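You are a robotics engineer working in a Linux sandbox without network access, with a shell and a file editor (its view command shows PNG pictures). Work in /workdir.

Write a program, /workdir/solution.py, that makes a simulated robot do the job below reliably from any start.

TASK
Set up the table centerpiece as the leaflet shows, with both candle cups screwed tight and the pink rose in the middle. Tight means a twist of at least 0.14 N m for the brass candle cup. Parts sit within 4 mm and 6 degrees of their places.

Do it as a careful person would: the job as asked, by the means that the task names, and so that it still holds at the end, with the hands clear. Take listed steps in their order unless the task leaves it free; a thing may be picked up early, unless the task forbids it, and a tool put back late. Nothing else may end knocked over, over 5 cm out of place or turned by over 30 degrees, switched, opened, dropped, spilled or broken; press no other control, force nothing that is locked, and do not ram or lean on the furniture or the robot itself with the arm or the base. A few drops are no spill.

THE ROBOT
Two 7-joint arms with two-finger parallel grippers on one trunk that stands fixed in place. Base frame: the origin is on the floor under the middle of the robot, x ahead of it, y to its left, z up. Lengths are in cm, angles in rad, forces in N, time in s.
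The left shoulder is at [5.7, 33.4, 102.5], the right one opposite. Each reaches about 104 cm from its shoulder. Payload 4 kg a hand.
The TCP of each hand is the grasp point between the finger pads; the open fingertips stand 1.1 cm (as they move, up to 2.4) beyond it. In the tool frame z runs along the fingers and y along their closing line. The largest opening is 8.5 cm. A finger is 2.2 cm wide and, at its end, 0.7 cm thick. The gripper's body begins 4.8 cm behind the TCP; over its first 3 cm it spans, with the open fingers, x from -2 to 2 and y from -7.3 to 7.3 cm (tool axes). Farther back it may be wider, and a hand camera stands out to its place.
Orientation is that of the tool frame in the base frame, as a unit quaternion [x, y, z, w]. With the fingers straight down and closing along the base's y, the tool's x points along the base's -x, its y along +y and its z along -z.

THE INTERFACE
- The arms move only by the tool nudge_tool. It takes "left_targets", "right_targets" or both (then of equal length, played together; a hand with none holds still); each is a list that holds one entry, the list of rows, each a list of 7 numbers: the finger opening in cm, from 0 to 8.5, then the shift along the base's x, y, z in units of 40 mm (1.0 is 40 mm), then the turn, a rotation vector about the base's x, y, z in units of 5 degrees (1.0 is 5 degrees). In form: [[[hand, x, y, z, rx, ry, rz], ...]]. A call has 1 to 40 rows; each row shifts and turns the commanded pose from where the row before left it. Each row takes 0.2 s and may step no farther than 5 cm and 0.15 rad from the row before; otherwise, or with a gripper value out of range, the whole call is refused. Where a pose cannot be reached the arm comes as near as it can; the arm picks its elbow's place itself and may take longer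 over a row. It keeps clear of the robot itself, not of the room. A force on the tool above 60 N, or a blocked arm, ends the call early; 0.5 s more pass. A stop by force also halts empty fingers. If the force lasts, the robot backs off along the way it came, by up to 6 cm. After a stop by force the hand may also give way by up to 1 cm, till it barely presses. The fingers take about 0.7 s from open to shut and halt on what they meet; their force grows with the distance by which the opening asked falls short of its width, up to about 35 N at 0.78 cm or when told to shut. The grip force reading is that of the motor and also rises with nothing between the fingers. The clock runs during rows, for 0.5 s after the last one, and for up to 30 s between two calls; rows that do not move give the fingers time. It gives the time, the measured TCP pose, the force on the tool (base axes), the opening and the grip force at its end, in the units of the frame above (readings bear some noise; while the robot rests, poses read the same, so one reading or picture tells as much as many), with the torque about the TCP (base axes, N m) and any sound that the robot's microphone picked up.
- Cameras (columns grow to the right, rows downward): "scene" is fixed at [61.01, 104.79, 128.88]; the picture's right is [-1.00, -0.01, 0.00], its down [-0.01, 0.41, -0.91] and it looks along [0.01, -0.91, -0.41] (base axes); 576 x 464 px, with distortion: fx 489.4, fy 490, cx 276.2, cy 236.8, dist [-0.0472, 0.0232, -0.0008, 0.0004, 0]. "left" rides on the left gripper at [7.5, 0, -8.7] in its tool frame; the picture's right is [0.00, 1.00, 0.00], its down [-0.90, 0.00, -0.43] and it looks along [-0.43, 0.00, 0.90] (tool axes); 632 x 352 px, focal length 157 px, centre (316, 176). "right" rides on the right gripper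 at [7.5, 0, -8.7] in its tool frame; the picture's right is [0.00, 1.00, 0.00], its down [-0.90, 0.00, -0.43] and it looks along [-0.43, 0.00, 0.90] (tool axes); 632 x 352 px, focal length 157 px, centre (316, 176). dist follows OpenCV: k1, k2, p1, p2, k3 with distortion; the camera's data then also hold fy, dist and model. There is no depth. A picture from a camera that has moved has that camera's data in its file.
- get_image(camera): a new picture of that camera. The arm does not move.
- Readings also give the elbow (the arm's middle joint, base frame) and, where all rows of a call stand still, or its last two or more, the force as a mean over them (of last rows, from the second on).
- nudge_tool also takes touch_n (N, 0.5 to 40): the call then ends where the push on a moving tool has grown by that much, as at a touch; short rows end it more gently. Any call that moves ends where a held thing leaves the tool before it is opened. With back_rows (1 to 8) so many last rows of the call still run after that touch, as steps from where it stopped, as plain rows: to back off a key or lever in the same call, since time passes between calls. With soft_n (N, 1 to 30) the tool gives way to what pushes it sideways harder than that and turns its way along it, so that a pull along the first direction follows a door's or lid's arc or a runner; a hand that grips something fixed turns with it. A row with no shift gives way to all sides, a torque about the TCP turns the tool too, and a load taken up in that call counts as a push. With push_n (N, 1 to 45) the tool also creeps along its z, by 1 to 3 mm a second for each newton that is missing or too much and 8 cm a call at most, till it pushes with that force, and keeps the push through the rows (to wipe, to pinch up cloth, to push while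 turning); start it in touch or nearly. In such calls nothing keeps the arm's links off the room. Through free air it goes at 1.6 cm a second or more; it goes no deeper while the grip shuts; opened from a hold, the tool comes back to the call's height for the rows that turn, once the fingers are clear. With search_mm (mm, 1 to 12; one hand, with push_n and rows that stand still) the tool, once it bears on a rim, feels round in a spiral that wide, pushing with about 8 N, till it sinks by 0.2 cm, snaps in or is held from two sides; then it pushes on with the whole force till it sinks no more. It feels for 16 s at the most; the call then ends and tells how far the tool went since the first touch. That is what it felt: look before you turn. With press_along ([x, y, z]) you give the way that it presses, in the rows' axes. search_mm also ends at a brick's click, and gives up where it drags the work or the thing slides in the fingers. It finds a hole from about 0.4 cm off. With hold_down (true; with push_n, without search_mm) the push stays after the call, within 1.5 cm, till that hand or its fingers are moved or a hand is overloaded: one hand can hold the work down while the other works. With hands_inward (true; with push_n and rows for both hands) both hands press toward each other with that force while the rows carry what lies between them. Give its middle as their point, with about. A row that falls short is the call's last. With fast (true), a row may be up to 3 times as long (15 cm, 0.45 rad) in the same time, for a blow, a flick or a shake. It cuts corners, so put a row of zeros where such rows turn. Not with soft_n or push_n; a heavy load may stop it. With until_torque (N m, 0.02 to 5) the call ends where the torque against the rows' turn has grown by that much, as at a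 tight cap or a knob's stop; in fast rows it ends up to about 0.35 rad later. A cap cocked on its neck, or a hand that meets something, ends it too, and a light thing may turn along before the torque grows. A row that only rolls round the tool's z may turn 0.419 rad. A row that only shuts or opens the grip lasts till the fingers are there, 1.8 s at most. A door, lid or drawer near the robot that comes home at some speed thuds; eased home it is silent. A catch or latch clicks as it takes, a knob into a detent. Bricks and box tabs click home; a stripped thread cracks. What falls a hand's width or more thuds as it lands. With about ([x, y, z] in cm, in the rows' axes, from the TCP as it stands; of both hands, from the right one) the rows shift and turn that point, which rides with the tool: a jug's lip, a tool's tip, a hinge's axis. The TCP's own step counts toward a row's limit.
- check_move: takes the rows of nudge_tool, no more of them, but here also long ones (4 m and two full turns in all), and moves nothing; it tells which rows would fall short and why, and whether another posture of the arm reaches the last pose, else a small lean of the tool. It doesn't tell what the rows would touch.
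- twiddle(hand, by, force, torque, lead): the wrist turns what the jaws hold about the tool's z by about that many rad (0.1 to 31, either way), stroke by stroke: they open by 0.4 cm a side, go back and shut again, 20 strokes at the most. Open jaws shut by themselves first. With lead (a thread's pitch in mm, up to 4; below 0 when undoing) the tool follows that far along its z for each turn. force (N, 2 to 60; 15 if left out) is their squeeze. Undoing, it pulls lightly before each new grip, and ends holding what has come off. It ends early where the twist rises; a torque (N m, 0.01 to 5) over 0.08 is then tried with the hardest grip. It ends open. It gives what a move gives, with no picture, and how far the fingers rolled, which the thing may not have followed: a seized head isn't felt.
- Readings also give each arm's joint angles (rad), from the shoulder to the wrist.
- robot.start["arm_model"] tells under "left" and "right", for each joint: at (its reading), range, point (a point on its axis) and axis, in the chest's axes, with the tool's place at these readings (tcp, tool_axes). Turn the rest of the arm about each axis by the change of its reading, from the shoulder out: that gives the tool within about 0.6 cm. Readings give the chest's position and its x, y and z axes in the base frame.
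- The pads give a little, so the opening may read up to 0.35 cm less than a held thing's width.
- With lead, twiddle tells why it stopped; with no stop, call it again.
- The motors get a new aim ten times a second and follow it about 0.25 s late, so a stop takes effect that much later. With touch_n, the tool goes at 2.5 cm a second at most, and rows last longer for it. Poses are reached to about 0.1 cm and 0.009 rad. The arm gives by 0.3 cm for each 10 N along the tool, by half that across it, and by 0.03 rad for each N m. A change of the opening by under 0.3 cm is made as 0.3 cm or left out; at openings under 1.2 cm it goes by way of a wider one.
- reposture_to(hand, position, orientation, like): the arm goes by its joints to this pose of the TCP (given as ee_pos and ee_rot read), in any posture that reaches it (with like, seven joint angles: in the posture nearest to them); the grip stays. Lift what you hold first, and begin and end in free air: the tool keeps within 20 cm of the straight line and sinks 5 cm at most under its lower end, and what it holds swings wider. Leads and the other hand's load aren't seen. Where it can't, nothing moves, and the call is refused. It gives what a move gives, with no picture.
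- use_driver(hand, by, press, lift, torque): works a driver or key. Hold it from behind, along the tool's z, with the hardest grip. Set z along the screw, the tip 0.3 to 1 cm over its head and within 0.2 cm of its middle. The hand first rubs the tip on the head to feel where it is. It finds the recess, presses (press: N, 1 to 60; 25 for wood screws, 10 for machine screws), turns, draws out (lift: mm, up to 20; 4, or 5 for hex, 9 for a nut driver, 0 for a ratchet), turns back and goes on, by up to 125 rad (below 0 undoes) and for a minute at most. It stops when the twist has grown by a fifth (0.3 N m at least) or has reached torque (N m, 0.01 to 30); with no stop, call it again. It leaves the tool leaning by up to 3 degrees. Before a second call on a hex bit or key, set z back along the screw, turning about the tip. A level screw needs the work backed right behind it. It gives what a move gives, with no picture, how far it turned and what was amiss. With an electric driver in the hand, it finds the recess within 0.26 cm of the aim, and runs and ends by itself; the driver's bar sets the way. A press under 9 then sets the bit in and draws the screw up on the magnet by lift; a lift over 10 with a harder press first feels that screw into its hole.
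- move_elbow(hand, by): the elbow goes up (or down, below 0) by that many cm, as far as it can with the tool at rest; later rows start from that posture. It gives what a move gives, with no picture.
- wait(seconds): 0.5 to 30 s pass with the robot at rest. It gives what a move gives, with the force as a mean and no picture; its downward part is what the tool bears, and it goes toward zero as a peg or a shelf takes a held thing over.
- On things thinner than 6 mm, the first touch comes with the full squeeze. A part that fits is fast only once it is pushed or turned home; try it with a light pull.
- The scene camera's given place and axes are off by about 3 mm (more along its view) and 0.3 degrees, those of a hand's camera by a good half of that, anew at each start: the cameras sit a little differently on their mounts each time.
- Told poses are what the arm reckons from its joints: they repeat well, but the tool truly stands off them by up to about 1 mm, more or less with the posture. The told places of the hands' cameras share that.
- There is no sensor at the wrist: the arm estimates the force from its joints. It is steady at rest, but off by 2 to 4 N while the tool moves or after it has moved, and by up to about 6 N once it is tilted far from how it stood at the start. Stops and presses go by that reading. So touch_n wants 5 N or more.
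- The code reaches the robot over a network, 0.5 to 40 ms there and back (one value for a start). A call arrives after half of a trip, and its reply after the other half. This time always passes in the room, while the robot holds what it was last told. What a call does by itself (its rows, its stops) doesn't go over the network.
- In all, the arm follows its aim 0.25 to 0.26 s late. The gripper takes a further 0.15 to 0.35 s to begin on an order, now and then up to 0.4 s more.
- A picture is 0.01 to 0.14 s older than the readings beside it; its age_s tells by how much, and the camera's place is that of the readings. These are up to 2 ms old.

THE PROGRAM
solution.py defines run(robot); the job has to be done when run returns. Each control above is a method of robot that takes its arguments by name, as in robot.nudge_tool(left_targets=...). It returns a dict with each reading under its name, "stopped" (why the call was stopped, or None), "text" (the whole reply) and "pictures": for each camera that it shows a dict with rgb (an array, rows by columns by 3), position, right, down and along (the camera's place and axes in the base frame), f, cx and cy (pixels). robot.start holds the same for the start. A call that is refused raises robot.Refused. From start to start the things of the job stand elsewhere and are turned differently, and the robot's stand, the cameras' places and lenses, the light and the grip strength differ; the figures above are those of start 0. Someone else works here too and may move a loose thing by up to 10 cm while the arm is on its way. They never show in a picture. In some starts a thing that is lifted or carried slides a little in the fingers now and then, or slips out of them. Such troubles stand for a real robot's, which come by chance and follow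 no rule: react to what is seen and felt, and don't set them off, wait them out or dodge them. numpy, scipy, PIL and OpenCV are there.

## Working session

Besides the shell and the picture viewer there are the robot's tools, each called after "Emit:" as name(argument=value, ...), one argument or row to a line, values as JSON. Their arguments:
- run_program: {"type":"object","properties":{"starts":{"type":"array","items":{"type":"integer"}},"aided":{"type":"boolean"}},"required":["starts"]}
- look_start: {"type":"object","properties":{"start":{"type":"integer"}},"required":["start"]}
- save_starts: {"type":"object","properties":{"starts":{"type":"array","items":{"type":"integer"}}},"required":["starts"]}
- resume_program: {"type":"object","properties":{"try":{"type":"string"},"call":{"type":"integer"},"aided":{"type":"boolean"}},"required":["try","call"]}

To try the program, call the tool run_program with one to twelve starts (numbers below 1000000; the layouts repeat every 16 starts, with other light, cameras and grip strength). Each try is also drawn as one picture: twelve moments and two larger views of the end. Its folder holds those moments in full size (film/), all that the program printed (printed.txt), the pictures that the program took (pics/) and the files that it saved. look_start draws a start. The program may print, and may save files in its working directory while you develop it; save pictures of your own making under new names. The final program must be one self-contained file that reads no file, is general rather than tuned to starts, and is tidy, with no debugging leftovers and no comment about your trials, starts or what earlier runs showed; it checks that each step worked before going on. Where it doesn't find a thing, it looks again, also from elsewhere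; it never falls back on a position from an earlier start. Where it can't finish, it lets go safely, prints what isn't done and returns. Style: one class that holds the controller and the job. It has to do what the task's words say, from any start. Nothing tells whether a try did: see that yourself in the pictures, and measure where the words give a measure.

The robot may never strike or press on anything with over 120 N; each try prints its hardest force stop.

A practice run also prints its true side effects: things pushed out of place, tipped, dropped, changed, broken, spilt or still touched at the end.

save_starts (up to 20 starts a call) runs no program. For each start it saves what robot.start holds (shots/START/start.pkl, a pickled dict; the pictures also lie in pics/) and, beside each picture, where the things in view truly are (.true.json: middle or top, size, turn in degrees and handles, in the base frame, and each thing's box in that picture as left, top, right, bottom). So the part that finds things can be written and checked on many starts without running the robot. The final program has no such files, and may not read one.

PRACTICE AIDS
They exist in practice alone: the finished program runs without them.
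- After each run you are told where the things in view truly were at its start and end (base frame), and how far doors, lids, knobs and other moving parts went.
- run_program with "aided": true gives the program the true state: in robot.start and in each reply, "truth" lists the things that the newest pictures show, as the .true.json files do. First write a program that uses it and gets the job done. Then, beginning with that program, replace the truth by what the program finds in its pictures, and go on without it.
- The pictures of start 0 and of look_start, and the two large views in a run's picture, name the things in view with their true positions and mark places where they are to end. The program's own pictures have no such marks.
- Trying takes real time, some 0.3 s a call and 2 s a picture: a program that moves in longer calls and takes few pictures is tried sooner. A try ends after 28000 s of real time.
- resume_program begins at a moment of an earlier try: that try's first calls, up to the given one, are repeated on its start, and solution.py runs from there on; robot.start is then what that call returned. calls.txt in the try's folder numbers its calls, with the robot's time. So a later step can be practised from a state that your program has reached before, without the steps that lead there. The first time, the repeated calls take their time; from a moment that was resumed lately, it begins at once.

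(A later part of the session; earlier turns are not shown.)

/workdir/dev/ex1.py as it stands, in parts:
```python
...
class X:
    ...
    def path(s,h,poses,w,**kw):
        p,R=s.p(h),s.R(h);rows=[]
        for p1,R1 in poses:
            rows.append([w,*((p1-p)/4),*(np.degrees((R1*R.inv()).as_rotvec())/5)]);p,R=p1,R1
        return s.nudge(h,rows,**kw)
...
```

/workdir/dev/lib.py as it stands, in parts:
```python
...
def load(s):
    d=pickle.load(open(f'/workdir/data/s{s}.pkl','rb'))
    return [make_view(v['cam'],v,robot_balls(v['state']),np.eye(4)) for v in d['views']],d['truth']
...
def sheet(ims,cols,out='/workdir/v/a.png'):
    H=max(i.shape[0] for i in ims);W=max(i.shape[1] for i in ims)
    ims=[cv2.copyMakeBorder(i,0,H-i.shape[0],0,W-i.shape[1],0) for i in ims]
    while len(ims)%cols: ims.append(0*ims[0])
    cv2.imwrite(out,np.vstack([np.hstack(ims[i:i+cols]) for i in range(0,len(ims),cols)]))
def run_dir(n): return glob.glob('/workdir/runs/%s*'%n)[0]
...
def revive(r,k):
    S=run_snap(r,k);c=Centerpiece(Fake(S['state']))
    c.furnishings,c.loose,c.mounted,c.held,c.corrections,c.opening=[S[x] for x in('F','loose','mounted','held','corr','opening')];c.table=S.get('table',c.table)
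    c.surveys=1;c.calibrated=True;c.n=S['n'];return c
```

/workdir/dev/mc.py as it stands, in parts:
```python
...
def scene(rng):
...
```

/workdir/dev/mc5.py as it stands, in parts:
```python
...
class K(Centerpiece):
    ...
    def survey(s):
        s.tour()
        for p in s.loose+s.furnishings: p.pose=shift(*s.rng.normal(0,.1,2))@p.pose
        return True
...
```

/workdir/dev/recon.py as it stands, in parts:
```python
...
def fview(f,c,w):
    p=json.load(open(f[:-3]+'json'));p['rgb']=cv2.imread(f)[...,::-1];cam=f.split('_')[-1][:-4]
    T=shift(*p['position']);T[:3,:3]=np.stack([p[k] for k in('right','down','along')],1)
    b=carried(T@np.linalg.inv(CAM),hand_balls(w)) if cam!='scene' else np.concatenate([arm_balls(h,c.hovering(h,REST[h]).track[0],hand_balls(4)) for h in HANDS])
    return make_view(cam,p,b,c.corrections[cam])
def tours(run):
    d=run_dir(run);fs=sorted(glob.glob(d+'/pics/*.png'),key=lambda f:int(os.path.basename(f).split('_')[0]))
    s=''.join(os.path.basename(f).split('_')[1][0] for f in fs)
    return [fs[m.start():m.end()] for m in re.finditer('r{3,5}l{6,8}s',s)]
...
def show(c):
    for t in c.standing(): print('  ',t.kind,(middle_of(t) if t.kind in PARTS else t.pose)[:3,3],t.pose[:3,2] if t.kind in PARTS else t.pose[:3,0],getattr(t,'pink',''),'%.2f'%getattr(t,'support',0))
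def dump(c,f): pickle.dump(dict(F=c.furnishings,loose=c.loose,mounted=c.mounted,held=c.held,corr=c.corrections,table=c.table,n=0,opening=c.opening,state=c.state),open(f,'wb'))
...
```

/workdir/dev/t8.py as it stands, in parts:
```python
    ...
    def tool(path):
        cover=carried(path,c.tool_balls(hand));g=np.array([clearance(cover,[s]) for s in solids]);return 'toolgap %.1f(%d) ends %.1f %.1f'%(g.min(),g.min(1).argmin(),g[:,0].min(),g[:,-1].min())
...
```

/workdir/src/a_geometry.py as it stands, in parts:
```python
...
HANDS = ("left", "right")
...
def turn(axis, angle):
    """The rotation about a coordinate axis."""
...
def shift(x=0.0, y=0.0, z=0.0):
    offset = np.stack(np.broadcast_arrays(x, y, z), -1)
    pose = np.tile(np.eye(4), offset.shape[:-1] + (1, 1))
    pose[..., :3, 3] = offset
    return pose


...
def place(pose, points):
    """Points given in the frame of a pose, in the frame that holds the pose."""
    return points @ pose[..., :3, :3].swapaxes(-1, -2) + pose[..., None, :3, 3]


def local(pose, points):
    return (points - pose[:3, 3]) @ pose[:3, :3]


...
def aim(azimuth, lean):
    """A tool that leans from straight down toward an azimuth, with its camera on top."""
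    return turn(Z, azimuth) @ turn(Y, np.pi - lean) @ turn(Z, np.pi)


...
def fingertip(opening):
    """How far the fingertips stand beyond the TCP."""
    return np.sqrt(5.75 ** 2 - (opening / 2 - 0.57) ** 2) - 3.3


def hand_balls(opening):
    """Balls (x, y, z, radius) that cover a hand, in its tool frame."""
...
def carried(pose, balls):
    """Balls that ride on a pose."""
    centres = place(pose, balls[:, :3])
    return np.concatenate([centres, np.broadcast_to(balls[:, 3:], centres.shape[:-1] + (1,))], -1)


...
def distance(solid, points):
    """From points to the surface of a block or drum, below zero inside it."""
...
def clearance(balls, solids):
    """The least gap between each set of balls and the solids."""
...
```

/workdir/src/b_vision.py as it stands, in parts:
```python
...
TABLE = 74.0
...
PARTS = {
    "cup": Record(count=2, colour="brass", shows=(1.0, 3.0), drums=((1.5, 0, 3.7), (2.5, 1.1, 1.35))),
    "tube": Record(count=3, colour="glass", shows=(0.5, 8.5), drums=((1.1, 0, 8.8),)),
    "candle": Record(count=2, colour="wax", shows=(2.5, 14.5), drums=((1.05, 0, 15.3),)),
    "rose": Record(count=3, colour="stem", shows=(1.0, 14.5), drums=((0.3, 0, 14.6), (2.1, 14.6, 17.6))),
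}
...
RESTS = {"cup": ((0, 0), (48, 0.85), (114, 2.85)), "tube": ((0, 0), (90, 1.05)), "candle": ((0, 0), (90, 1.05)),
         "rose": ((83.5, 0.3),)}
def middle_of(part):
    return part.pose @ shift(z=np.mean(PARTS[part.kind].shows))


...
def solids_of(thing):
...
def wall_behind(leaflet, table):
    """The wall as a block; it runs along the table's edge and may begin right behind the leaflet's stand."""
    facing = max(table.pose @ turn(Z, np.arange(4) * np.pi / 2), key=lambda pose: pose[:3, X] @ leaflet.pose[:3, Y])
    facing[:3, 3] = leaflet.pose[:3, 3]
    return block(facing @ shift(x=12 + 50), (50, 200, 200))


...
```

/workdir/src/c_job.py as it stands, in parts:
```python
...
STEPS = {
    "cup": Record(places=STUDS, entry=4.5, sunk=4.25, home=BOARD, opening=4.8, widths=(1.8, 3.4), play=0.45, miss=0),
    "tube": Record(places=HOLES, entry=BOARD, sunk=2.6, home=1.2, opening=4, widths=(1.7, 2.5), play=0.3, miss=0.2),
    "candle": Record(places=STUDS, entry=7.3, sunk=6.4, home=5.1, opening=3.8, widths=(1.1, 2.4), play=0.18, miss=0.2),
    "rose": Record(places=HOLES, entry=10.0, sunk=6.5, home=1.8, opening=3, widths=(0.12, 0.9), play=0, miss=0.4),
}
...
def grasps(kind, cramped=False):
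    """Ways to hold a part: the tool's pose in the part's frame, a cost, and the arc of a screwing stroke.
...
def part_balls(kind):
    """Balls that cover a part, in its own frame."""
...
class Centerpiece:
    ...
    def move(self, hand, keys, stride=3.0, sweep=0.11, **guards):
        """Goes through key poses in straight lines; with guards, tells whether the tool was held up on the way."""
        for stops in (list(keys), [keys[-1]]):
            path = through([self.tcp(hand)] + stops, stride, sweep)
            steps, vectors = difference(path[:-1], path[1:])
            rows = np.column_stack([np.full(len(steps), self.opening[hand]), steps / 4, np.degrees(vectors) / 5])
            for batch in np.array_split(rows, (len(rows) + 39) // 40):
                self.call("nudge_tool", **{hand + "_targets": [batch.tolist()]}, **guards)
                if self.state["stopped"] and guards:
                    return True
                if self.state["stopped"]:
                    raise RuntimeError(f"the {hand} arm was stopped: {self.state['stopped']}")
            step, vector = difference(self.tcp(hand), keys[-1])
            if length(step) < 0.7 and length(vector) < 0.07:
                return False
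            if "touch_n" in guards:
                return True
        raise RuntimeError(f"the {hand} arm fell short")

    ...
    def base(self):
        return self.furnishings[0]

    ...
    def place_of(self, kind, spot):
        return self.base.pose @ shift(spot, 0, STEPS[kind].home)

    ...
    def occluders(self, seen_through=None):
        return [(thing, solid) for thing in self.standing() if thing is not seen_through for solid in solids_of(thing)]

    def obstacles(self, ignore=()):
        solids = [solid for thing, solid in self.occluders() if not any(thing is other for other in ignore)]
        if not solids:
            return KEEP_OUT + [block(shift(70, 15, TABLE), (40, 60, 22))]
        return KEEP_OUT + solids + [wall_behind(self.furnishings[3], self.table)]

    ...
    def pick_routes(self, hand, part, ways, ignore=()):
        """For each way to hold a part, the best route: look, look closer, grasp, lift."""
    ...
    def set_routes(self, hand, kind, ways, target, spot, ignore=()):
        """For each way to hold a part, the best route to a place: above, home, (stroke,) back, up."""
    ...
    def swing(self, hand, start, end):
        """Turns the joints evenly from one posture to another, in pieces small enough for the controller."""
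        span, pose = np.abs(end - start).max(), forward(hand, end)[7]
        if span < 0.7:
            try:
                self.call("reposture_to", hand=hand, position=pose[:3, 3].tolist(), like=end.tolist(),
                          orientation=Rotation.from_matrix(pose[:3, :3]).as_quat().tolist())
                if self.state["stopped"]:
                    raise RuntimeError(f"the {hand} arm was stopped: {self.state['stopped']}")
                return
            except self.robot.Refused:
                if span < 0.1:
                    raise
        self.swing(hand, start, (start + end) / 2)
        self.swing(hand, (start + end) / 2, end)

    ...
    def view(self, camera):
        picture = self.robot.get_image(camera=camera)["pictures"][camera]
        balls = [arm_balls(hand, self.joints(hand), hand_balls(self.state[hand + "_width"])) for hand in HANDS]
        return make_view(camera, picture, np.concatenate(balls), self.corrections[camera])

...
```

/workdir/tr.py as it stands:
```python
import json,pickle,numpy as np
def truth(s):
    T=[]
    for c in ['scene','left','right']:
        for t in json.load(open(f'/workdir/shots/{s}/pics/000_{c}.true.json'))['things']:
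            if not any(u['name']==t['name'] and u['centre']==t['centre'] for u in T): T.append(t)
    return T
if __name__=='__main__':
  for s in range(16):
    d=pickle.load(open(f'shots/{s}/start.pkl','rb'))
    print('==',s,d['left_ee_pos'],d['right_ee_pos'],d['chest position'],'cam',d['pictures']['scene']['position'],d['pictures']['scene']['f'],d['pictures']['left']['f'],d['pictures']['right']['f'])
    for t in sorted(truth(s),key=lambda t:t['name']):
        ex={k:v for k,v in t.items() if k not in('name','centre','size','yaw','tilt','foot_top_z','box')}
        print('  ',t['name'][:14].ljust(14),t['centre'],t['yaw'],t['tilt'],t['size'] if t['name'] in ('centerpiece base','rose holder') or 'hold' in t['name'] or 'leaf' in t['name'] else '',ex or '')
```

```bash
cd /workdir/dev && cat mc5.py; cat > u4.py <<'EOF'
from recon import *
T=tours('081_start346')
c=revive('r081_start346',0)
for k,st in STEPS.items():
    for spot in st.places:
        if k!='rose' or spot!=0: c.mounted[k,spot]=Record(kind=k,pose=c.place_of(k,spot),done=True,pink=False,doubtful=False)
c.tour=lambda:[fview(f,c,3) for f in T[5]]
print(c.survey());show(c);dump(c,'/workdir/runs/r081_start346/snap0900.pkl')
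EOF
python u4.py; awk '{print $1,$2,$4}' ../runs/081_start346/calls.txt | sed -n '440,760p' | sed 's/nudge_tool/n/;s/get_image/I/;s/reposture_to/R/' | tr '\n' ';'
```

```text
# whole chain with the arms' motions, kinematically: mc5.py seed count wall(0/1)
from lib import *
import lib
seed,N,WALL=map(int,sys.argv[1:4]);lay=pickle.load(open('/tmp/lay.pkl','rb'))
class K(Centerpiece):
    def obstacles(s,ignore=()):
        o=super().obstacles(ignore);return o if WALL else o[:-1]
    def put(s,hand,track):
        for q in track[::2]:
            b=arm_balls(hand,q,s.tool_balls(hand));s.near=min(s.near,10.5-(local(s.table.pose,b[:,:3])[:,0]+b[:,3]).max())
        q=track[-1];T=forward(hand,q)[7];s.state[hand+'_joint angles']=q;s.state[hand+'_ee_pos']=T[:3,3];s.state[hand+'_ee_rot']=Rotation.from_matrix(T[:3,:3]).as_quat()
        if s.holds(hand): s.held.part.pose=T@s.held.hold
    def move(s,hand,keys,stride=3,sweep=.11,**g): s.put(hand,follow(hand,s.joints(hand),through([s.tcp(hand)]+list(keys),2.5,.11)));return False
    def swing(s,hand,a,b): s.swings+=1;s.put(hand,np.linspace(a,b,21))
    def grip(s,hand,o): s.opening[hand]=o;s.state[hand+'_width']=o or np.mean(STEPS[s.kind].widths)
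    def pick(s,plan): s.kind=plan.part.kind;super().pick(plan)
    def call(s,*a,**k): pass
    def view(s,c): pass
    def sight(s,*a): pass
    def sits(s,k,spot,v): s.mounted[k,spot].pose=s.place_of(k,spot);return True
    def insert(s,r,cams): s.blind+=len(cams)<3;s.move(r.hand,[r.keys[1]])
    def screw(s,h,cup,arc): cup.done=True
    def survey(s):
        s.tour()
        for p in s.loose+s.furnishings: p.pose=shift(*s.rng.normal(0,.1,2))@p.pose
        return True
import io,contextlib
for i in range(N):
    rng=np.random.default_rng([seed,i]);L=(i+seed*5)%16;c=revive(*lay[L][-1]);c.__class__=K;c.mounted={};c.rng=rng;c.near=99;c.swings=c.blind=0;t0=time.time();c.random=np.random.default_rng([seed,i,1])
    for h in HANDS: c.put(h,c.joints(h)[None])
    out=io.StringIO()
    with contextlib.redirect_stdout(out): c.work()
    print(seed,i,'L%d'%L,'FAIL' if c.missing() else 'ok','wall gap %.1f'%c.near,'swings',c.swings,'blind',c.blind,'surveys',c.surveys,[l[9:45] for l in out.getvalue().split('\n') if l.startswith('Setb')],'%.0fs'%(time.time()-t0),flush=True)
True
   base [64.59 12.11 73.99] [ 0.7   0.71 -0.  ]  0.67
   rack [83.21 32.19 73.99] [-0.71  0.71 -0.  ]  0.92
   rack [44.29 -6.72 74.  ] [ 0.71 -0.71 -0.  ]  0.88
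   leaflet [84. -8. 74.] [-0.71 -0.71  0.  ]  0.00
   rose [ 56.01 -16.78  75.12] [-0.72 -0.69  0.1 ] True 0.79
   cup [53.68  1.11 79.6 ] [0. 0. 1.] False 0.00
   cup [75.51 23.12 79.6 ] [0. 0. 1.] False 0.00
   tube [59.66  7.14 79.7 ] [0. 0. 1.] False 0.00
   tube [64.59 12.11 79.7 ] [0. 0. 1.] False 0.79
   tube [69.52 17.08 79.7 ] [0. 0. 1.] False 0.00
   candle [53.68  1.11 87.6 ] [0. 0. 1.] False 0.93
   candle [75.51 23.12 87.6 ] [0. 0. 1.] False 0.92
   rose [59.66  7.14 83.55] [0. 0. 1.] False 0.70
   rose [69.52 17.08 83.55] [0. 0. 1.] False 0.70
440 716.3 I;441 718.8 n;442 720.1 n;443 720.1 I;444 720.1 I;445 720.2 I;446 721.7 n;447 726.4 n;448 727.9 n;449 729.5 n;450 730.4 n;451 730.4 I;452 730.4 I;453 730.5 I;454 737.5 n;455 738.4 n;456 741.6 n;457 741.6 I;458 741.6 I;459 743.2 n;460 743.2 I;461 743.2 I;462 744.2 n;463 746.7 n;464 748.2 n;465 750.0 n;466 751.3 n;467 755.5 n;468 760.3 n;469 760.3 I;470 760.4 I;471 760.4 I;472 762.8 n;473 764.3 n;474 764.3 I;475 764.4 I;476 764.4 I;477 765.8 n;478 770.7 n;479 772.2 n;480 773.7 n;481 774.6 n;482 774.6 I;483 774.7 I;484 774.8 I;485 780.4 n;486 782.6 n;487 782.7 I;488 782.7 I;489 784.1 n;490 784.1 I;491 784.2 I;492 785.3 n;493 788.4 n;494 789.9 n;495 792.3 n;496 793.6 n;497 797.8 n;498 801.6 n;499 801.6 I;500 801.7 I;501 801.7 I;502 804.4 n;503 805.6 n;504 805.6 I;505 805.6 I;506 805.7 I;507 807.2 n;508 811.9 n;509 813.2 n;510 814.9 n;511 815.8 n;512 815.8 I;513 815.8 I;514 815.9 I;515 823.3 n;516 825.0 n;517 828.8 n;518 828.8 I;519 828.8 I;520 830.2 n;521 830.2 I;522 830.3 I;523 831.3 n;524 833.8 n;525 835.3 n;526 837.0 n;527 838.4 n;528 840.3 n;529 842.4 R;530 844.5 R;531 846.5 R;532 848.6 R;533 850.1 n;534 855.1 n;535 855.1 I;536 855.1 I;537 855.2 I;538 857.9 n;539 859.1 n;540 859.1 I;541 859.2 I;542 859.2 I;543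 860.7 n;544 865.2 n;545 865.2 I;546 865.3 I;547 865.3 I;548 866.9 n;549 868.6 n;550 870.2 n;551 871.8 n;552 872.7 n;553 872.7 I;554 872.8 I;555 872.8 I;556 878.1 n;557 879.8 n;558 881.8 R;559 883.7 R;560 885.7 R;561 887.6 R;562 888.4 n;563 889.4 wait;564 889.4 I;565 891.8 n;566 892.8 wait;567 892.8 I;568 895.2 n;569 896.2 wait;570 896.2 I;571 898.8 n;572 899.8 wait;573 899.8 I;574 902.8 n;575 903.8 wait;576 903.8 I;577 905.8 n;578 909.1 n;579 910.1 wait;580 910.1 I;581 912.9 n;582 913.9 wait;583 913.9 I;584 916.0 n;585 917.0 wait;586 917.1 I;587 919.4 n;588 920.4 wait;589 920.5 I;590 923.0 n;591 924.0 wait;592 924.0 I;593 926.9 n;594 927.9 wait;595 927.9 I;596 929.9 n;597 930.9 wait;598 930.9 I;599 932.9 n;600 933.9 wait;601 933.9 I;602 937.1 n;603 937.1 I;604 955.2 n;605 957.4 R;606 959.5 R;607 961.7 R;608 963.9 R;609 965.2 n;610 965.2 I;611 965.2 I;612 966.8 n;613 966.8 I;614 966.9 I;615 967.9 n;616 970.4 n;617 971.9 n;618 973.6 n;619 975.0 n;620 976.7 n;621 981.5 n;622 981.5 I;623 981.5 I;624 981.6 I;625 984.1 n;626 985.3 n;627 985.3 I;628 985.4 I;629 985.4 I;630 987.0 n;631 992.7 n;632 992.7 I;633 992.7 I;634 992.8 I;635 994.7 n;636 996.6 n;637 998.1 n;638 999.8 n;639 1000.8 n;640 1000.8 I;641 1000.8 I;642 1000.9 I;643 1005.3 n;644 1007.4 R;645 1009.4 R;646 1011.7 R;647 1013.8 R;648 1014.5 n;649 1016.0 n;650 1019.5 n;651 1021.9 R;652 1024.3 R;653 1026.8 R;654 1029.2 R;655 1032.1 n;656 1032.1 I;657 1032.1 I;658 1033.6 n;659 1033.6 I;660 1033.6 I;661 1034.7 n;662 1037.2 n;663 1038.7 n;664 1040.4 n;665 1041.7 n;666 1045.5 n;667 1047.2 R;668 1049.0 R;669 1050.8 R;670 1052.5 R;671 1054.5 R;672 1056.6 R;673 1058.6 R;674 1060.6 R;675 1063.4 n;676 1067.3 n;677 1067.3 I;678 1067.4 I;679 1067.4 I;680 1070.1 n;681 1071.3 n;682 1071.3 I;683 1071.4 I;684 1071.4 I;685 1073.0 n;686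 1078.3 n;687 1078.3 I;688 1078.4 I;689 1078.4 I;690 1080.3 n;691 1082.2 n;692 1083.7 n;693 1086.0 n;694 1086.9 n;695 1086.9 I;696 1086.9 I;697 1087.0 I;698 1093.9 n;699 1097.7 n;700 1098.7 wait;701 1098.7 I;702 1100.7 n;703 1101.7 wait;704 1101.7 I;705 1104.2 n;706 1105.2 wait;707 1105.2 I;708 1106.8 n;709 1108.7 R;710 1110.4 R;711 1112.1 R;712 1113.9 R;713 1115.2 n;714 1116.2 wait;715 1116.2 I;716 1119.1 n;717 1120.1 wait;718 1120.1 I;719 1122.3 n;720 1125.4 n;721 1126.4 wait;722 1126.4 I;723 1129.0 n;724 1130.0 wait;725 1130.0 I;726 1132.9 n;727 1133.9 wait;728 1134.0 I;729 1136.5 n;730 1137.5 wait;731 1137.5 I;732 1139.9 n;733 1140.9 wait;734 1140.9 I;735 1143.1 n;736 1144.1 wait;737 1144.1 I;738 1146.1 n;739 1147.1 wait;740 1147.1 I;741 1149.2 n;742 1150.2 wait;743 1150.2 I;744 1153.4 n;745 1153.4 I;746 1173.6 n;747 1173.6 I;748 1173.7 I;749 1175.2 n;750 1175.2 I;751 1175.3 I;752 1176.3 n;753 1178.6 n;754 1180.2 n;755 1181.9 n;756 1183.3 n;757 1186.1 n;758 1188.0 R;759 1189.8 R;760 1191.6 R;
```

```bash
cd /workdir/dev && cat > u5.py <<'EOF'
from recon import *
c0=revive('r081_start346',0);p0=[t for t in c0.loose if getattr(t,'pink',0)][0]
c=revive('r081_start346',900);p1=c.loose[0]
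def W(w): return 'h%.1f t%.0f r%d'%(place(w.tool,np.array([[0,0,1.4]]))[0,2],np.degrees(np.arccos(np.clip(-w.tool[2,2],-1,1))),w.tool[2,0]<0)
for name,p in (('first',p0),('last',p1)):
  c.loose=[p]
  for cr in (0,3):
    c.streak=cr;ways=grasps('rose',c.cramped)
    for h in HANDS:
        P=c.pick_routes(h,p,ways);S=c.set_routes(h,'rose',ways,c.place_of('rose',0.),0.,[p])
        print(name,cr,h,'picks',len(P),'sets',len(S),'both',len(set(P)&set(S)))
        if len(P)<25: print('    P',[W(ways[g]) for g in P])
        if len(S)<25: print('    S',[W(ways[g]) for g in S])
print(c.table.pose, wall_behind(c.furnishings[3],c.table).pose)
for t in T if 0 else []: pass
EOF
python u5.py; cat top.py | head -30; ls ../runs/081_start346/pics/*.png | xargs -n1 basename | sort -n | awk -F_ '$1>780 && $1<845' | tr '\n' ' '
```

```text
first 0 left picks 49 sets 60 both 35
first 0 right picks 63 sets 60 both 49
first 3 left picks 56 sets 72 both 41
first 3 right picks 65 sets 72 both 51
last 0 left picks 0 sets 60 both 0
    P []
last 0 right picks 0 sets 60 both 0
    P []
last 3 left picks 0 sets 72 both 0
    P []
last 3 right picks 0 sets 72 both 0
    P []
[[  0.71   0.71   0.   106.15]
 [ -0.71   0.71   0.     3.5 ]
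 [  0.     0.     1.    71.5 ]
 [  0.     0.     0.     1.  ]] [[  0.71   0.71   0.   127.84]
 [ -0.71   0.71   0.   -51.84]
 [  0.     0.     1.    74.  ]
 [  0.     0.     0.     1.  ]]
import sys;sys.path.insert(0,'/workdir')
from tr import truth
import cv2,numpy as np
ims=[]
S=4
def P(x,y): return (int((70-y)*S),int((120-x)*S))
for s in range(16):
    im=np.full((125*S,115*S,3),255,np.uint8)
    for c in ((6,33),(6,-33)):
        cv2.circle(im,P(*c),73*S,(200,200,200),1);cv2.circle(im,P(*c),104*S,(200,200,200),1);cv2.circle(im,P(*c),5*S,(0,0,0),1)
    for t in truth(s):
        x,y,z=t['centre'];n=t['name'];a=np.radians(t['yaw'])
        if 'base' in n or 'holder' in n or 'leaf' in n:
            u=np.array([np.cos(a),np.sin(a)])*t['size'][0]/2;v=np.array([-np.sin(a),np.cos(a)])*t['size'][1]/2
            cv2.polylines(im,[np.array([P(*(np.array([x,y])+i*u+j*v)) for i,j in((1,1),(1,-1),(-1,-1),(-1,1))])],True,(40,60,120),2)
        elif 'cup' in n: cv2.circle(im,P(x,y),int(2.5*S),(0,160,200),2)
        elif 'tube' in n: cv2.circle(im,P(x,y),int(1.1*S),(120,200,0),2)
        elif 'candle' in n: cv2.circle(im,P(x,y),int(1.1*S),(0,0,220),-1)
        else:
            col=(200,100,255) if 'pink' in n else (120,120,120)
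            cv2.circle(im,P(x,y),int(8.8*S*abs(np.sin(np.radians(t['tilt']))))+3,col,1)
    cv2.putText(im,str(s),(5,25),0,1,(0,0,0),2)
    ims.append(im)
cv2.imwrite('/workdir/v/top.png',np.vstack([np.hstack(ims[i*4:i*4+4]) for i in range(4)]))
782_left.png 784_scene.png 786_left.png 787_scene.png 789_left.png 790_scene.png 807_left.png 808_scene.png 809_right.png 812_left.png 813_scene.png 814_right.png 817_left.png 818_scene.png 819_right.png 825_left.png 826_scene.png 827_right.png 836_right.png 839_right.png 842_right.png 
```

```bash
cd /workdir/dev && cat > u6.py <<'EOF'
from recon import *
T=tours('081_start346')
ims=[]
for t in T[:5]:
    im=cv2.imread(t[1]);cv2.putText(im,os.path.basename(t[1]),(5,20),0,.6,(0,0,255),2);ims.append(im)
ims.append(cv2.imread(T[4][2]))
sheet(ims,2)
EOF
python u6.py;  ls ../runs/081_start346/pics/*.png | xargs -n1 basename | sort -n | awk -F_ '$1>150 && $1<745' | sed 's/.png//;s/_\(.\).*/\1/' | tr '\n' ' '
```

```text
163l 164s 165r 179l 180s 182l 183s 192l 193s 194r 197l 198s 199r 271l 272s 273r 277l 278s 280l 281s 289l 290s 291r 294l 295s 296r 302l 303s 304r 307l 308s 310l 311s 319l 320s 321r 324l 325s 326r 328l 329s 330r 335l 336s 337r 342l 343s 344r 349l 350s 351r 356l 357s 358r 363l 364s 365r 370l 371s 372r 377l 378s 379r 387r 390r 393r 396r 399r 404l 407l 410l 413l 416l 419l 422l 425l 427s 430l 431s 432r 435l 436s 437r 442l 443s 444r 446l 447s 448r 450l 451s 452r 458l 459s 460r 463l 464s 466l 467s 475l 476s 477r 480l 481s 482r 488l 489s 490r 494l 495s 497l 498s 506l 507s 508r 511l 512s 513r 519l 520s 521r 524l 525s 527l 528s 536l 537s 538r 541l 542s 543r 549l 550s 551r 555r 556s 558r 559s 572r 573s 574l 577r 578s 579l 582r 583s 584l 590r 591s 592l 601r 604r 607r 610r 613r 617l 620l 623l 627l 630l 633l 636l 639l 641s 648r 649s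 651r 652s 660r 661s 662l 665r 666s 667l 670r 671s 672l 678r 679s 680l 694l 695s 697l 698s 715l 716s 717r 720l 721s 722r 725l 726s 727r 733l 734s 735r 739r 742r 
```

View /workdir/v/a.png

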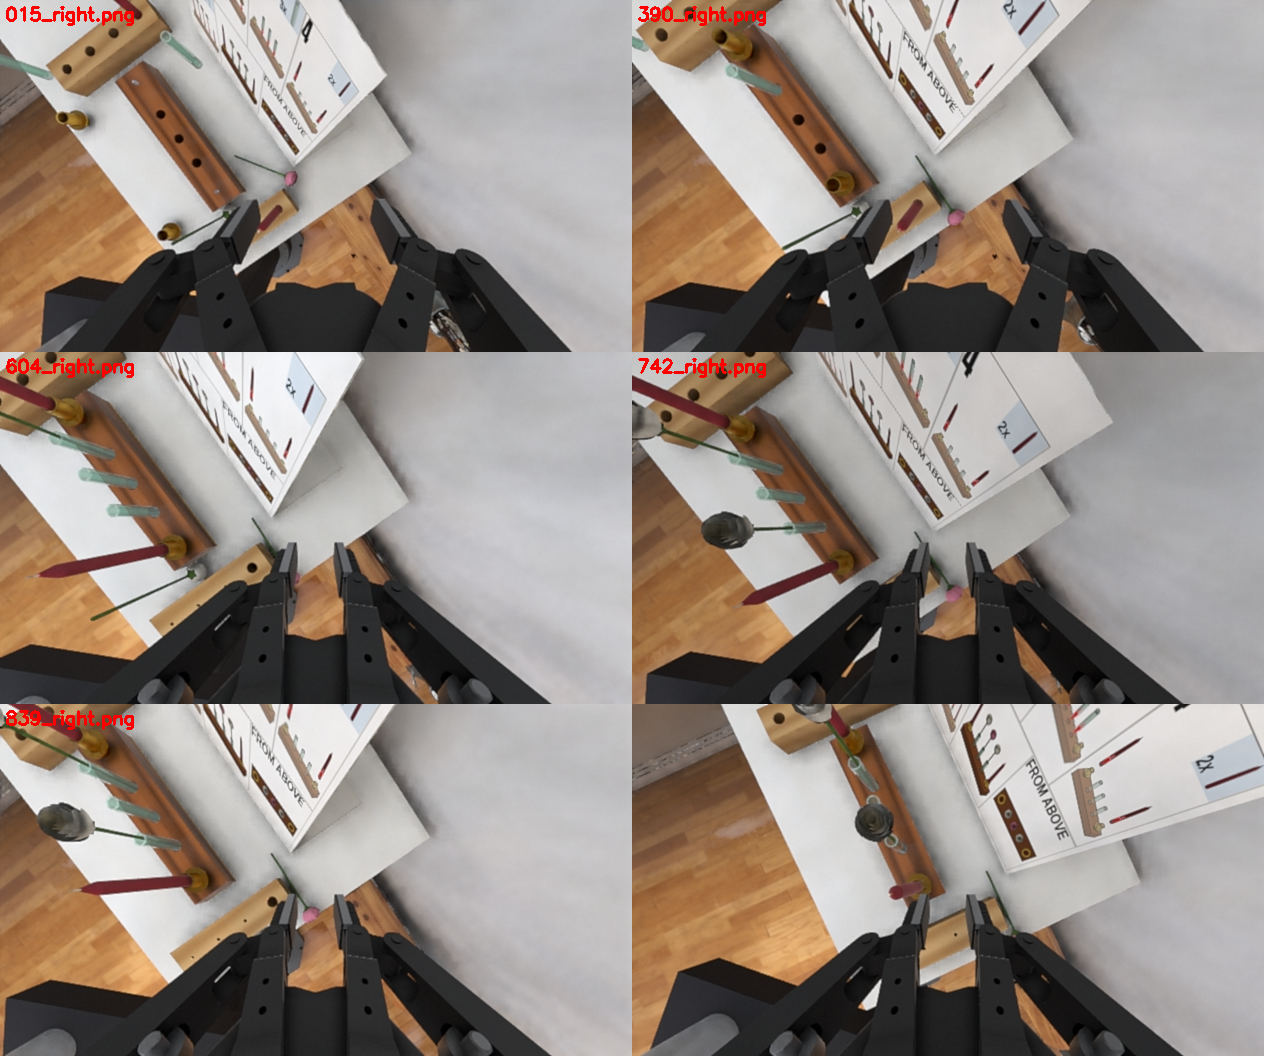

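```bash
cd /workdir/dev && ls ../runs/081_start346/pics/*.png | xargs -n1 basename | sort -n | awk -F_ '$1<=150' | sed 's/.png//;s/_\(.\).*/\1/' | tr '\n' ' '; cat > u6.py <<'EOF'
from recon import *
d=run_dir('081_start346');fs=sorted(glob.glob(d+'/pics/*scene.png'),key=lambda f:int(os.path.basename(f).split('_')[0]))
ims=[]
for f in fs[:22]:
    im=cv2.resize(cv2.imread(f)[150:260,230:370],None,fx=2,fy=2,interpolation=cv2.INTER_CUBIC);cv2.putText(im,os.path.basename(f),(5,20),0,.6,(0,0,255),2);ims.append(im)
sheet(ims,6)
EOF
python u6.py
```

```text
000l 000r 000s 012r 015r 019r 022r 026r 031l 034l 038l 041l 045l 048l 052l 055l 058s 062l 063s 065l 066s 094l 095s 096r 099l 100s 101r 
```

View /workdir/v/a.png

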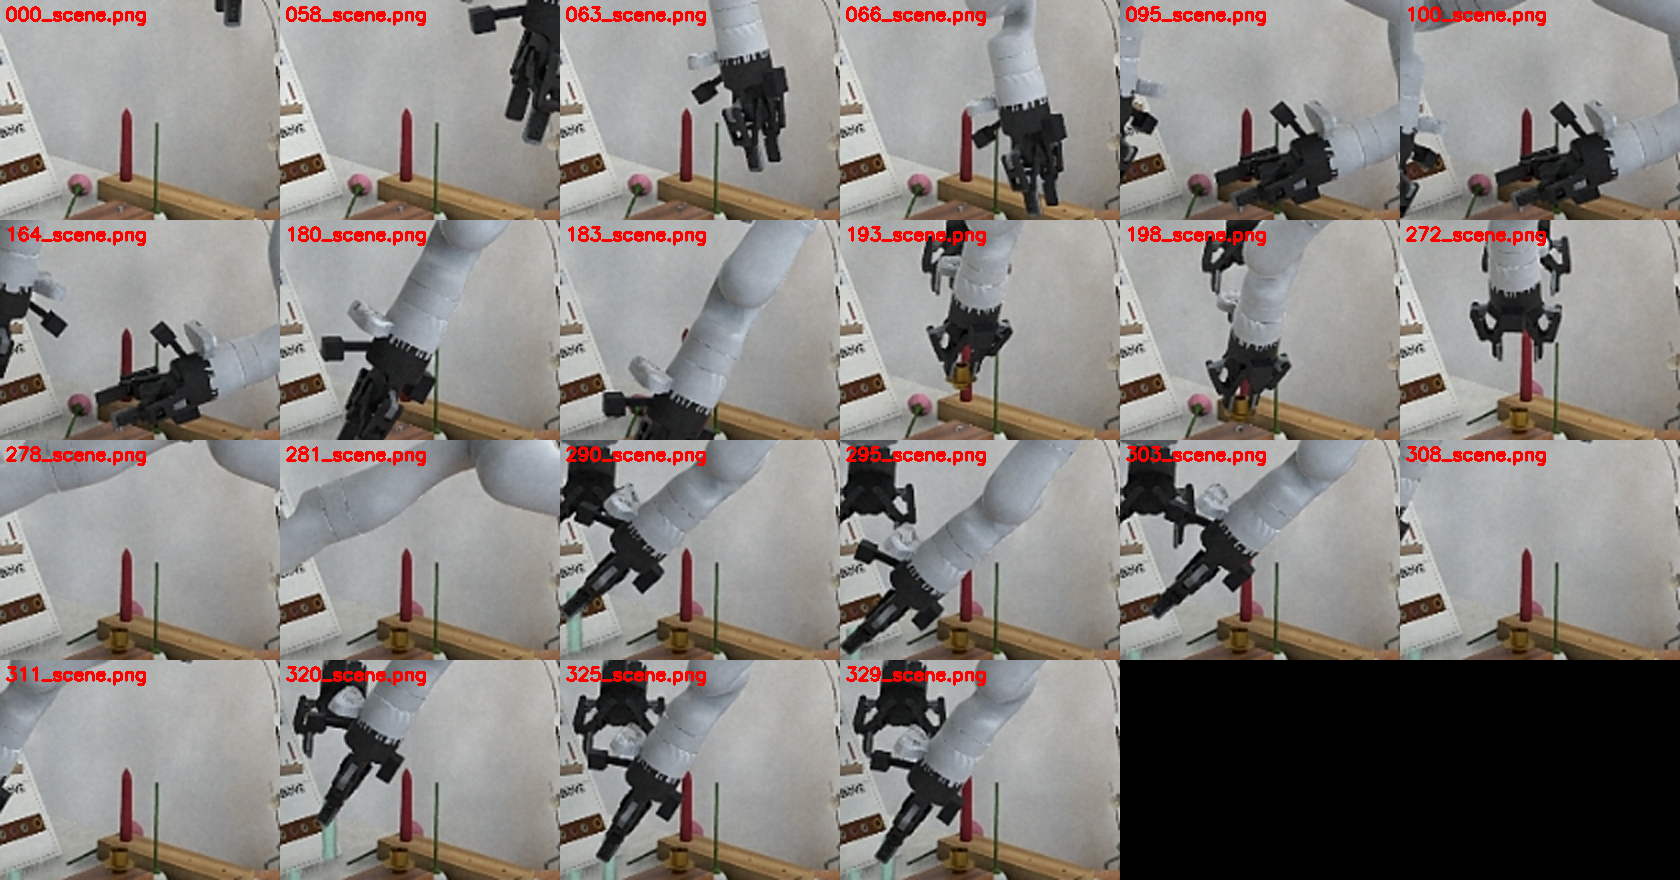

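```bash
cd /workdir/dev && cat mc4.py | head -60; ls /tmp/lay.pkl; cat lay.py; cat > u7.py <<'EOF'
from recon import *
c=revive('r081_start346',900);p=c.loose[0];c.streak=3
names=['keep']*3+[t.kind for t,s in c.occluders()]+['wall']
for h in (1.5,3,4,5,6.8,8.5,10.5,12,12.8,13.3):
  for lean in (60,84,110):
    tool=shift(z=h)@aim(0,np.radians(lean))@shift(z=.45-fingertip(.5))
    G=p.pose@turn(Z,np.radians(np.arange(0,360,4)))@tool
    cov=carried(G,hand_balls(1.5));S=c.obstacles()
    g=np.array([clearance(cov,[s]) for s in S]+[clearance(cov,[c.table])]);k=g.min(0).argmax()
    print(h,lean,'best %.2f'%g[:,k].min(),(names+['table'])[g[:,k].argmin()],G[k,:3,2])
EOF
python u7.py
```

```text
# the whole chain of plans from the first survey on, with noise and a shifted part: mc4.py seed count
from lib import *
import re,collections
seed,N=int(sys.argv[1]),int(sys.argv[2])
lay={}
for d in sorted(glob.glob('/workdir/runs/0[3-6]*_start*')):
    try: t=open(d+'/log.txt').read()
    except OSError: continue
    m=re.search(r'([\d.]+) #(\d+)\s+> choose cup',t)
    if m and float(m[1])<150 and os.path.exists(d+'/snap%04d.pkl'%int(m[2])):
        S=pickle.load(open(d+'/snap%04d.pkl'%int(m[2]),'rb'))
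        if len(S['loose'])==10 and S.get('table') is not None: lay[int(d.split('start')[1])%16]=(os.path.basename(d),int(m[2]))
print(sorted(lay),flush=True)
def jitter(c,true,rng):
    for p,pose in true: 
        if any(p is q for q in c.loose+c.furnishings): p.pose=shift(*rng.normal(0,.15,2))@pose
for i in range(N):
    rng=np.random.default_rng([seed,i]);L=sorted(lay)[(i*2+seed)%len(lay)];c=revive(*lay[L]);c.mounted={};t0=time.time()
    free=[p for p in c.loose if all(distance(solids_of(b)[0],np.append(p.pose[:2,3],TABLE+1))>0 for b in c.furnishings[:3])]
    p=free[rng.integers(len(free))];moved=''
    for _ in range(100):
        a=rng.uniform(0,7);pose=shift(*rng.uniform(4,10)*np.array([np.cos(a),np.sin(a)]))@p.pose;balls=carried(pose,part_balls(p.kind))
        if clearance(balls[None],c.obstacles([p]))[0]>1 and (np.abs(local(c.table.pose,balls[:,:3]))-c.table.half)[:,:2].max()<0: p.pose=pose;moved='%s@%s'%(p.kind,pose[:2,3].round(0));break
    true=[[p,p.pose] for p in c.loose+c.furnishings];jitter(c,true,rng);ev=[]
    while c.missing() and c.streak<8 and len(ev)<30:
        kind=c.missing()[0][0]
        try:
            plan=c.choose(kind,c.loose);p=plan.part
            hold=shift(z=rng.normal(0,.06))@np.linalg.inv(plan.way.tool)@turn(Z,rng.normal(0,.02));c.loose=[q for q in c.loose if q is not p]
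            c.held=Record(hand=plan.pick.hand,part=p,hold=hold,grasped=hold,failures=0,aside=plan.set.spot is None)
            r=c.route_for_held(plan.set)
        except RuntimeError as e:
            ev.append('!'+str(e)[:14]);c.streak+=1
            if c.held: ev.append('HELD');break
            jitter(c,true,rng);continue
        c.held=None;p.pose=r.target
        if r.spot is None:
            c.loose.append(p);c.streak+=1;ev.append(p.kind+('' if plan.set.spot is None else '?'));next(e for e in true if e[0] is p)[1]=p.pose;jitter(c,true,rng)
        else: c.mounted[kind,r.spot]=p;p.done=True;c.streak=0
    print(seed,i,'L%d'%L,'FAIL' if c.missing() else 'ok',moved,ev,'%.0fs'%(time.time()-t0),flush=True)
/tmp/lay.pkl

def run(robot):
    _G.c=c=Centerpiece(_Robot(robot)); rng=np.random.default_rng(int(abs(robot.start['left_ee_pos'][0]*1e4)))
    out=dict(laid=[],mounted=[])
    try:
        c.survey()
        for t in [p for p in c.loose if p.kind=='tube']:
            for attempt in range(12):
                spots=c.base.pose@shift(rng.uniform(-24,40,300),rng.uniform(-20,20,300),0)@turn(Z,rng.uniform(0,7,300))@shift(-4.4,0,1.05)@turn(Y,np.pi/2)
                balls=carried(spots,part_balls('tube'));room=clearance(balls,c.obstacles([t]))
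                over=(np.abs(local(c.table.pose,balls[...,:3]))-c.table.half)[...,:2].max((-1,-2))
                ok=(room>.5)&(over<-4)&(room<(2 if rng.random()<.7 else 10))
                plans=c.plans([t],[(p,None) for p in spots[ok][:6]])
                if plans: break
            else: continue
            try:
                c.pick(plans[0]);c.rest(OTHER[c.held.hand]);c.put_aside(c.route_for_held(plans[0].set));out['laid'].append(t.pose)
            except RuntimeError as e:
                print(e)
                if c.held: break
        n=_G.n;c.survey();out['A']=(n,_G.calls)
        for t in [p for p in c.loose if p.kind=='tube' and p.pose[2,2]<.5]:
            if not out['laid']: break
            true=min(out['laid'],key=lambda p:length((p@shift(z=4.4)-t.pose@shift(z=4.4))[:3,3]))
            right=true[:3,2]@t.pose[:3,2]>0;flip=rng.random()<.6
            print('cue right' if right else 'CUE WRONG','flip',flip)
            if right==flip: t.pose=t.pose@shift(z=8.8)@turn(Y,np.pi)
            plans=c.plans([t],[(c.place_of('tube',s),s) for s in c.open_spots(t)])
            if not plans: continue
            try:
                c.pick(plans[0]);c.rest(OTHER[c.held.hand]);r=c.route_for_held(plans[0].set)
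                if r.spot is None: c.put_aside(r)
                else: c.mount(r);out['mounted'].append((r.spot,flip,_G.n))
            except RuntimeError as e:
                print(e)
                if c.held: break
        n=_G.n;c.survey();out['B']=(n,_G.calls)
    except Exception: print(_tb.format_exc()[-600:])
    finally:
        _pk.dump(_G.pics,open('views.pkl','wb'));_pk.dump(out,open('out.pkl','wb'))
1.5 60 best -0.29 table [ 0.28  0.29 -0.91]
1.5 84 best -0.02 table [-0.01  0.01 -1.  ]
1.5 110 best -0.31 table [-0.33 -0.29 -0.9 ]
3 60 best -0.22 table [ 0.24  0.34 -0.91]
3 84 best 0.13 table [-0.01  0.01 -1.  ]
3 110 best -0.16 table [-0.33 -0.29 -0.9 ]
4 60 best -0.31 rack [ 0.16  0.43 -0.89]
4 84 best 0.24 table [-0.01  0.01 -1.  ]
4 110 best -0.06 table [-0.33 -0.29 -0.9 ]
5 60 best -0.22 rack [ 0.16  0.43 -0.89]
5 84 best -0.12 rack [-0.24  0.26 -0.93]
5 110 best -0.14 rack [-0.37 -0.24 -0.9 ]
6.8 60 best -0.24 rack [ 0.2   0.38 -0.9 ]
6.8 84 best -0.13 rack [-0.28  0.31 -0.91]
6.8 110 best -0.20 rack [-0.42 -0.19 -0.89]
8.5 60 best -0.22 rack [-0.05  0.67 -0.74]
8.5 84 best -0.13 rack [-0.32  0.36 -0.88]
8.5 110 best -0.22 rack [-0.54 -0.05 -0.84]
10.5 60 best -0.13 table [-0.16  0.81 -0.57]
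10.5 84 best -0.00 rack [-0.46  0.53 -0.71]
10.5 110 best -0.26 rack [-0.54 -0.05 -0.84]
12 60 best -0.08 rack [-0.18  0.84 -0.52]
12 84 best -0.01 wall [-0.49  0.57 -0.66]
12 110 best -0.28 rack [-0.33 -0.29 -0.9 ]
12.8 60 best -0.29 rose [-0.05  0.67 -0.74]
12.8 84 best 0.08 rack [-0.46  0.53 -0.71]
12.8 110 best -0.29 rack [-0.33 -0.29 -0.9 ]
13.3 60 best -0.61 rose [ 0.49  0.08 -0.87]
13.3 84 best -0.01 rose [-0.46  0.53 -0.71]
13.3 110 best -0.22 rack [-0.42 -0.19 -0.89]
```

```bash
cd /workdir/dev && cat > mc6.py <<'EOF'
# is there a hold for a part that was moved by up to 10 cm or fell somewhere: mc6.py seed count kind mode(moved/fallen)
from lib import *
seed,N,KIND,MODE=int(sys.argv[1]),int(sys.argv[2]),sys.argv[3],sys.argv[4];lay=pickle.load(open('/tmp/lay.pkl','rb'))
def case(seed,i,KIND,MODE):
    rng=np.random.default_rng([seed,i]);L=i%16;c=revive(*lay[L][-1]);c.mounted={}
    for k,st in STEPS.items():
        if k==KIND: break
        c.loose=[t for t in c.loose if t.kind!=k]
        for spot in st.places: c.mounted[k,spot]=Record(kind=k,pose=c.place_of(k,spot),done=True,pink=False,doubtful=False)
    free=[p for p in c.loose if p.kind==KIND and (MODE=='fallen' or all(distance(solids_of(b)[0],np.append(p.pose[:2,3],TABLE+1))>0 for b in c.furnishings[:3]))]
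    if not free: return None,None,L
    p=free[rng.integers(len(free))];m=middle_of(p)[:3,3]
    S=[s for t,s in c.occluders() if t is not p]
    for _ in range(500):
        a=rng.uniform(0,7)
        if MODE=='moved': pose=shift(*rng.uniform(4,10)*np.array([np.cos(a),np.sin(a)]))@shift(*m)@turn(Z,rng.uniform(-.6,.6))@shift(*-m)@p.pose
        else:
            tip,h=RESTS[KIND][-1];pose=c.base.pose@shift(rng.uniform(-24,30),rng.uniform(-16,16))@turn(Z,a)@shift(-np.mean(PARTS[KIND].shows),0,h)@turn(Y,np.radians(tip))
        balls=carried(pose,part_balls(p.kind))
        if clearance(balls[None],S)[0]>(.6 if MODE=='moved' else 0) and (np.abs(local(c.table.pose,balls[:,:3]))-c.table.half)[:,:2].max()<0: p.pose=pose;return c,p,L
    return None,None,L
if __name__=='__main__':
  n=[0,0,0];bad=[]
  for i in range(N):
    c,p,L=case(seed,i,KIND,MODE)
    if c is None: continue
    others=[t for t in c.loose if t is not p]
    for k,streak in enumerate((0,3)):
        c.streak=streak;ways=grasps(KIND,c.cramped)
        if any(c.pick_routes(h,p,ways,others) for h in HANDS): n[k]+=1;break
    else: n[2]+=1;bad.append(i)
  print(KIND,MODE,'plain/cramped/none',n,bad,flush=True)
EOF
time (python mc6.py 0 160 rose moved & (python mc6.py 0 160 cup moved; python mc6.py 0 160 tube moved); wait)
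```

```text
rose moved plain/cramped/none [159, 1, 0] []
cup moved plain/cramped/none [160, 0, 0] []
tube moved plain/cramped/none [157, 0, 3] [7, 17, 145]
real	2m15.952s
user	3m39.369s
sys	0m6.629s
```

```bash
cd /workdir/dev && time ( (python mc6.py 1 240 rose fallen; python mc6.py 1 120 candle fallen) & (python mc6.py 1 120 cup fallen; python mc6.py 1 120 tube fallen; python mc6.py 1 200 rose moved); wait)
```

```text
cup fallen plain/cramped/none [93, 24, 3] [24, 35, 51]
tube fallen plain/cramped/none [97, 6, 17] [2, 6, 7, 9, 11, 12, 28, 29, 41, 45, 48, 51, 63, 69, 75, 85, 110]
rose moved plain/cramped/none [195, 1, 4] [37, 95, 127, 191]
rose fallen plain/cramped/none [223, 10, 7] [12, 63, 69, 128, 164, 200, 207]
candle fallen plain/cramped/none [104, 4, 12] [6, 9, 11, 28, 29, 63, 64, 82, 85, 88, 100, 110]
real	2m9.478s
user	3m44.070s
sys	0m8.723s
```

```bash
cd /workdir/dev && cat > u8.py <<'EOF'
import sys;sys.argv=['x','0','0','rose','moved']
from mc6 import *
C=[(1,i,'rose','moved') for i in (37, 95, 127, 191)]+[(1,i,'rose','fallen') for i in (12, 63, 69, 128, 164, 200, 207)]+[(0,i,'tube','moved') for i in (7,17,145)]+[(1,i,'cup','fallen') for i in (24,35,51)]+[(1,i,'tube','fallen') for i in (2, 6, 7, 9, 11, 12, 28, 29, 41, 45, 48)]+[(1,i,'candle','fallen') for i in (6, 9, 11, 28, 29, 63, 64)]
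ims=[]
for a in C:
    c,p,L=case(*a);k=3.2;im=np.full((250,270,3),255,np.uint8);B=c.base.pose
    def P(q): q=local(B,np.asarray(q));return (int(125+k*q[0]),int(125-k*q[1]))
    for t in c.furnishings+[None]:
        for s in (solids_of(t)[-1:] if t else [c.table]):
            cv2.polylines(im,[np.array([P(q) for q in place(s.pose,np.array([[i*s.half[0],j*s.half[1],0] for i,j in((1,1),(1,-1),(-1,-1),(-1,1))]))])],True,(40,60,120) if t else (150,150,150),1)
    for t in c.loose+list(c.mounted.values()):
        for b in carried(t.pose,part_balls(t.kind)): cv2.circle(im,P(b[:3]),max(int(b[3]*k),1),(0,0,255) if t is p else (0,160,0),-1)
    cv2.putText(im,'%s %s %d'%(a[2],a[3],a[1]),(5,15),0,.5,(0,0,0),1);cv2.putText(im,str(middle_of(p)[:2,3].round()),(5,240),0,.5,(0,0,0),1);ims.append(im)
sheet(ims,7)
EOF
python u8.py
```

```text
(no output)
```

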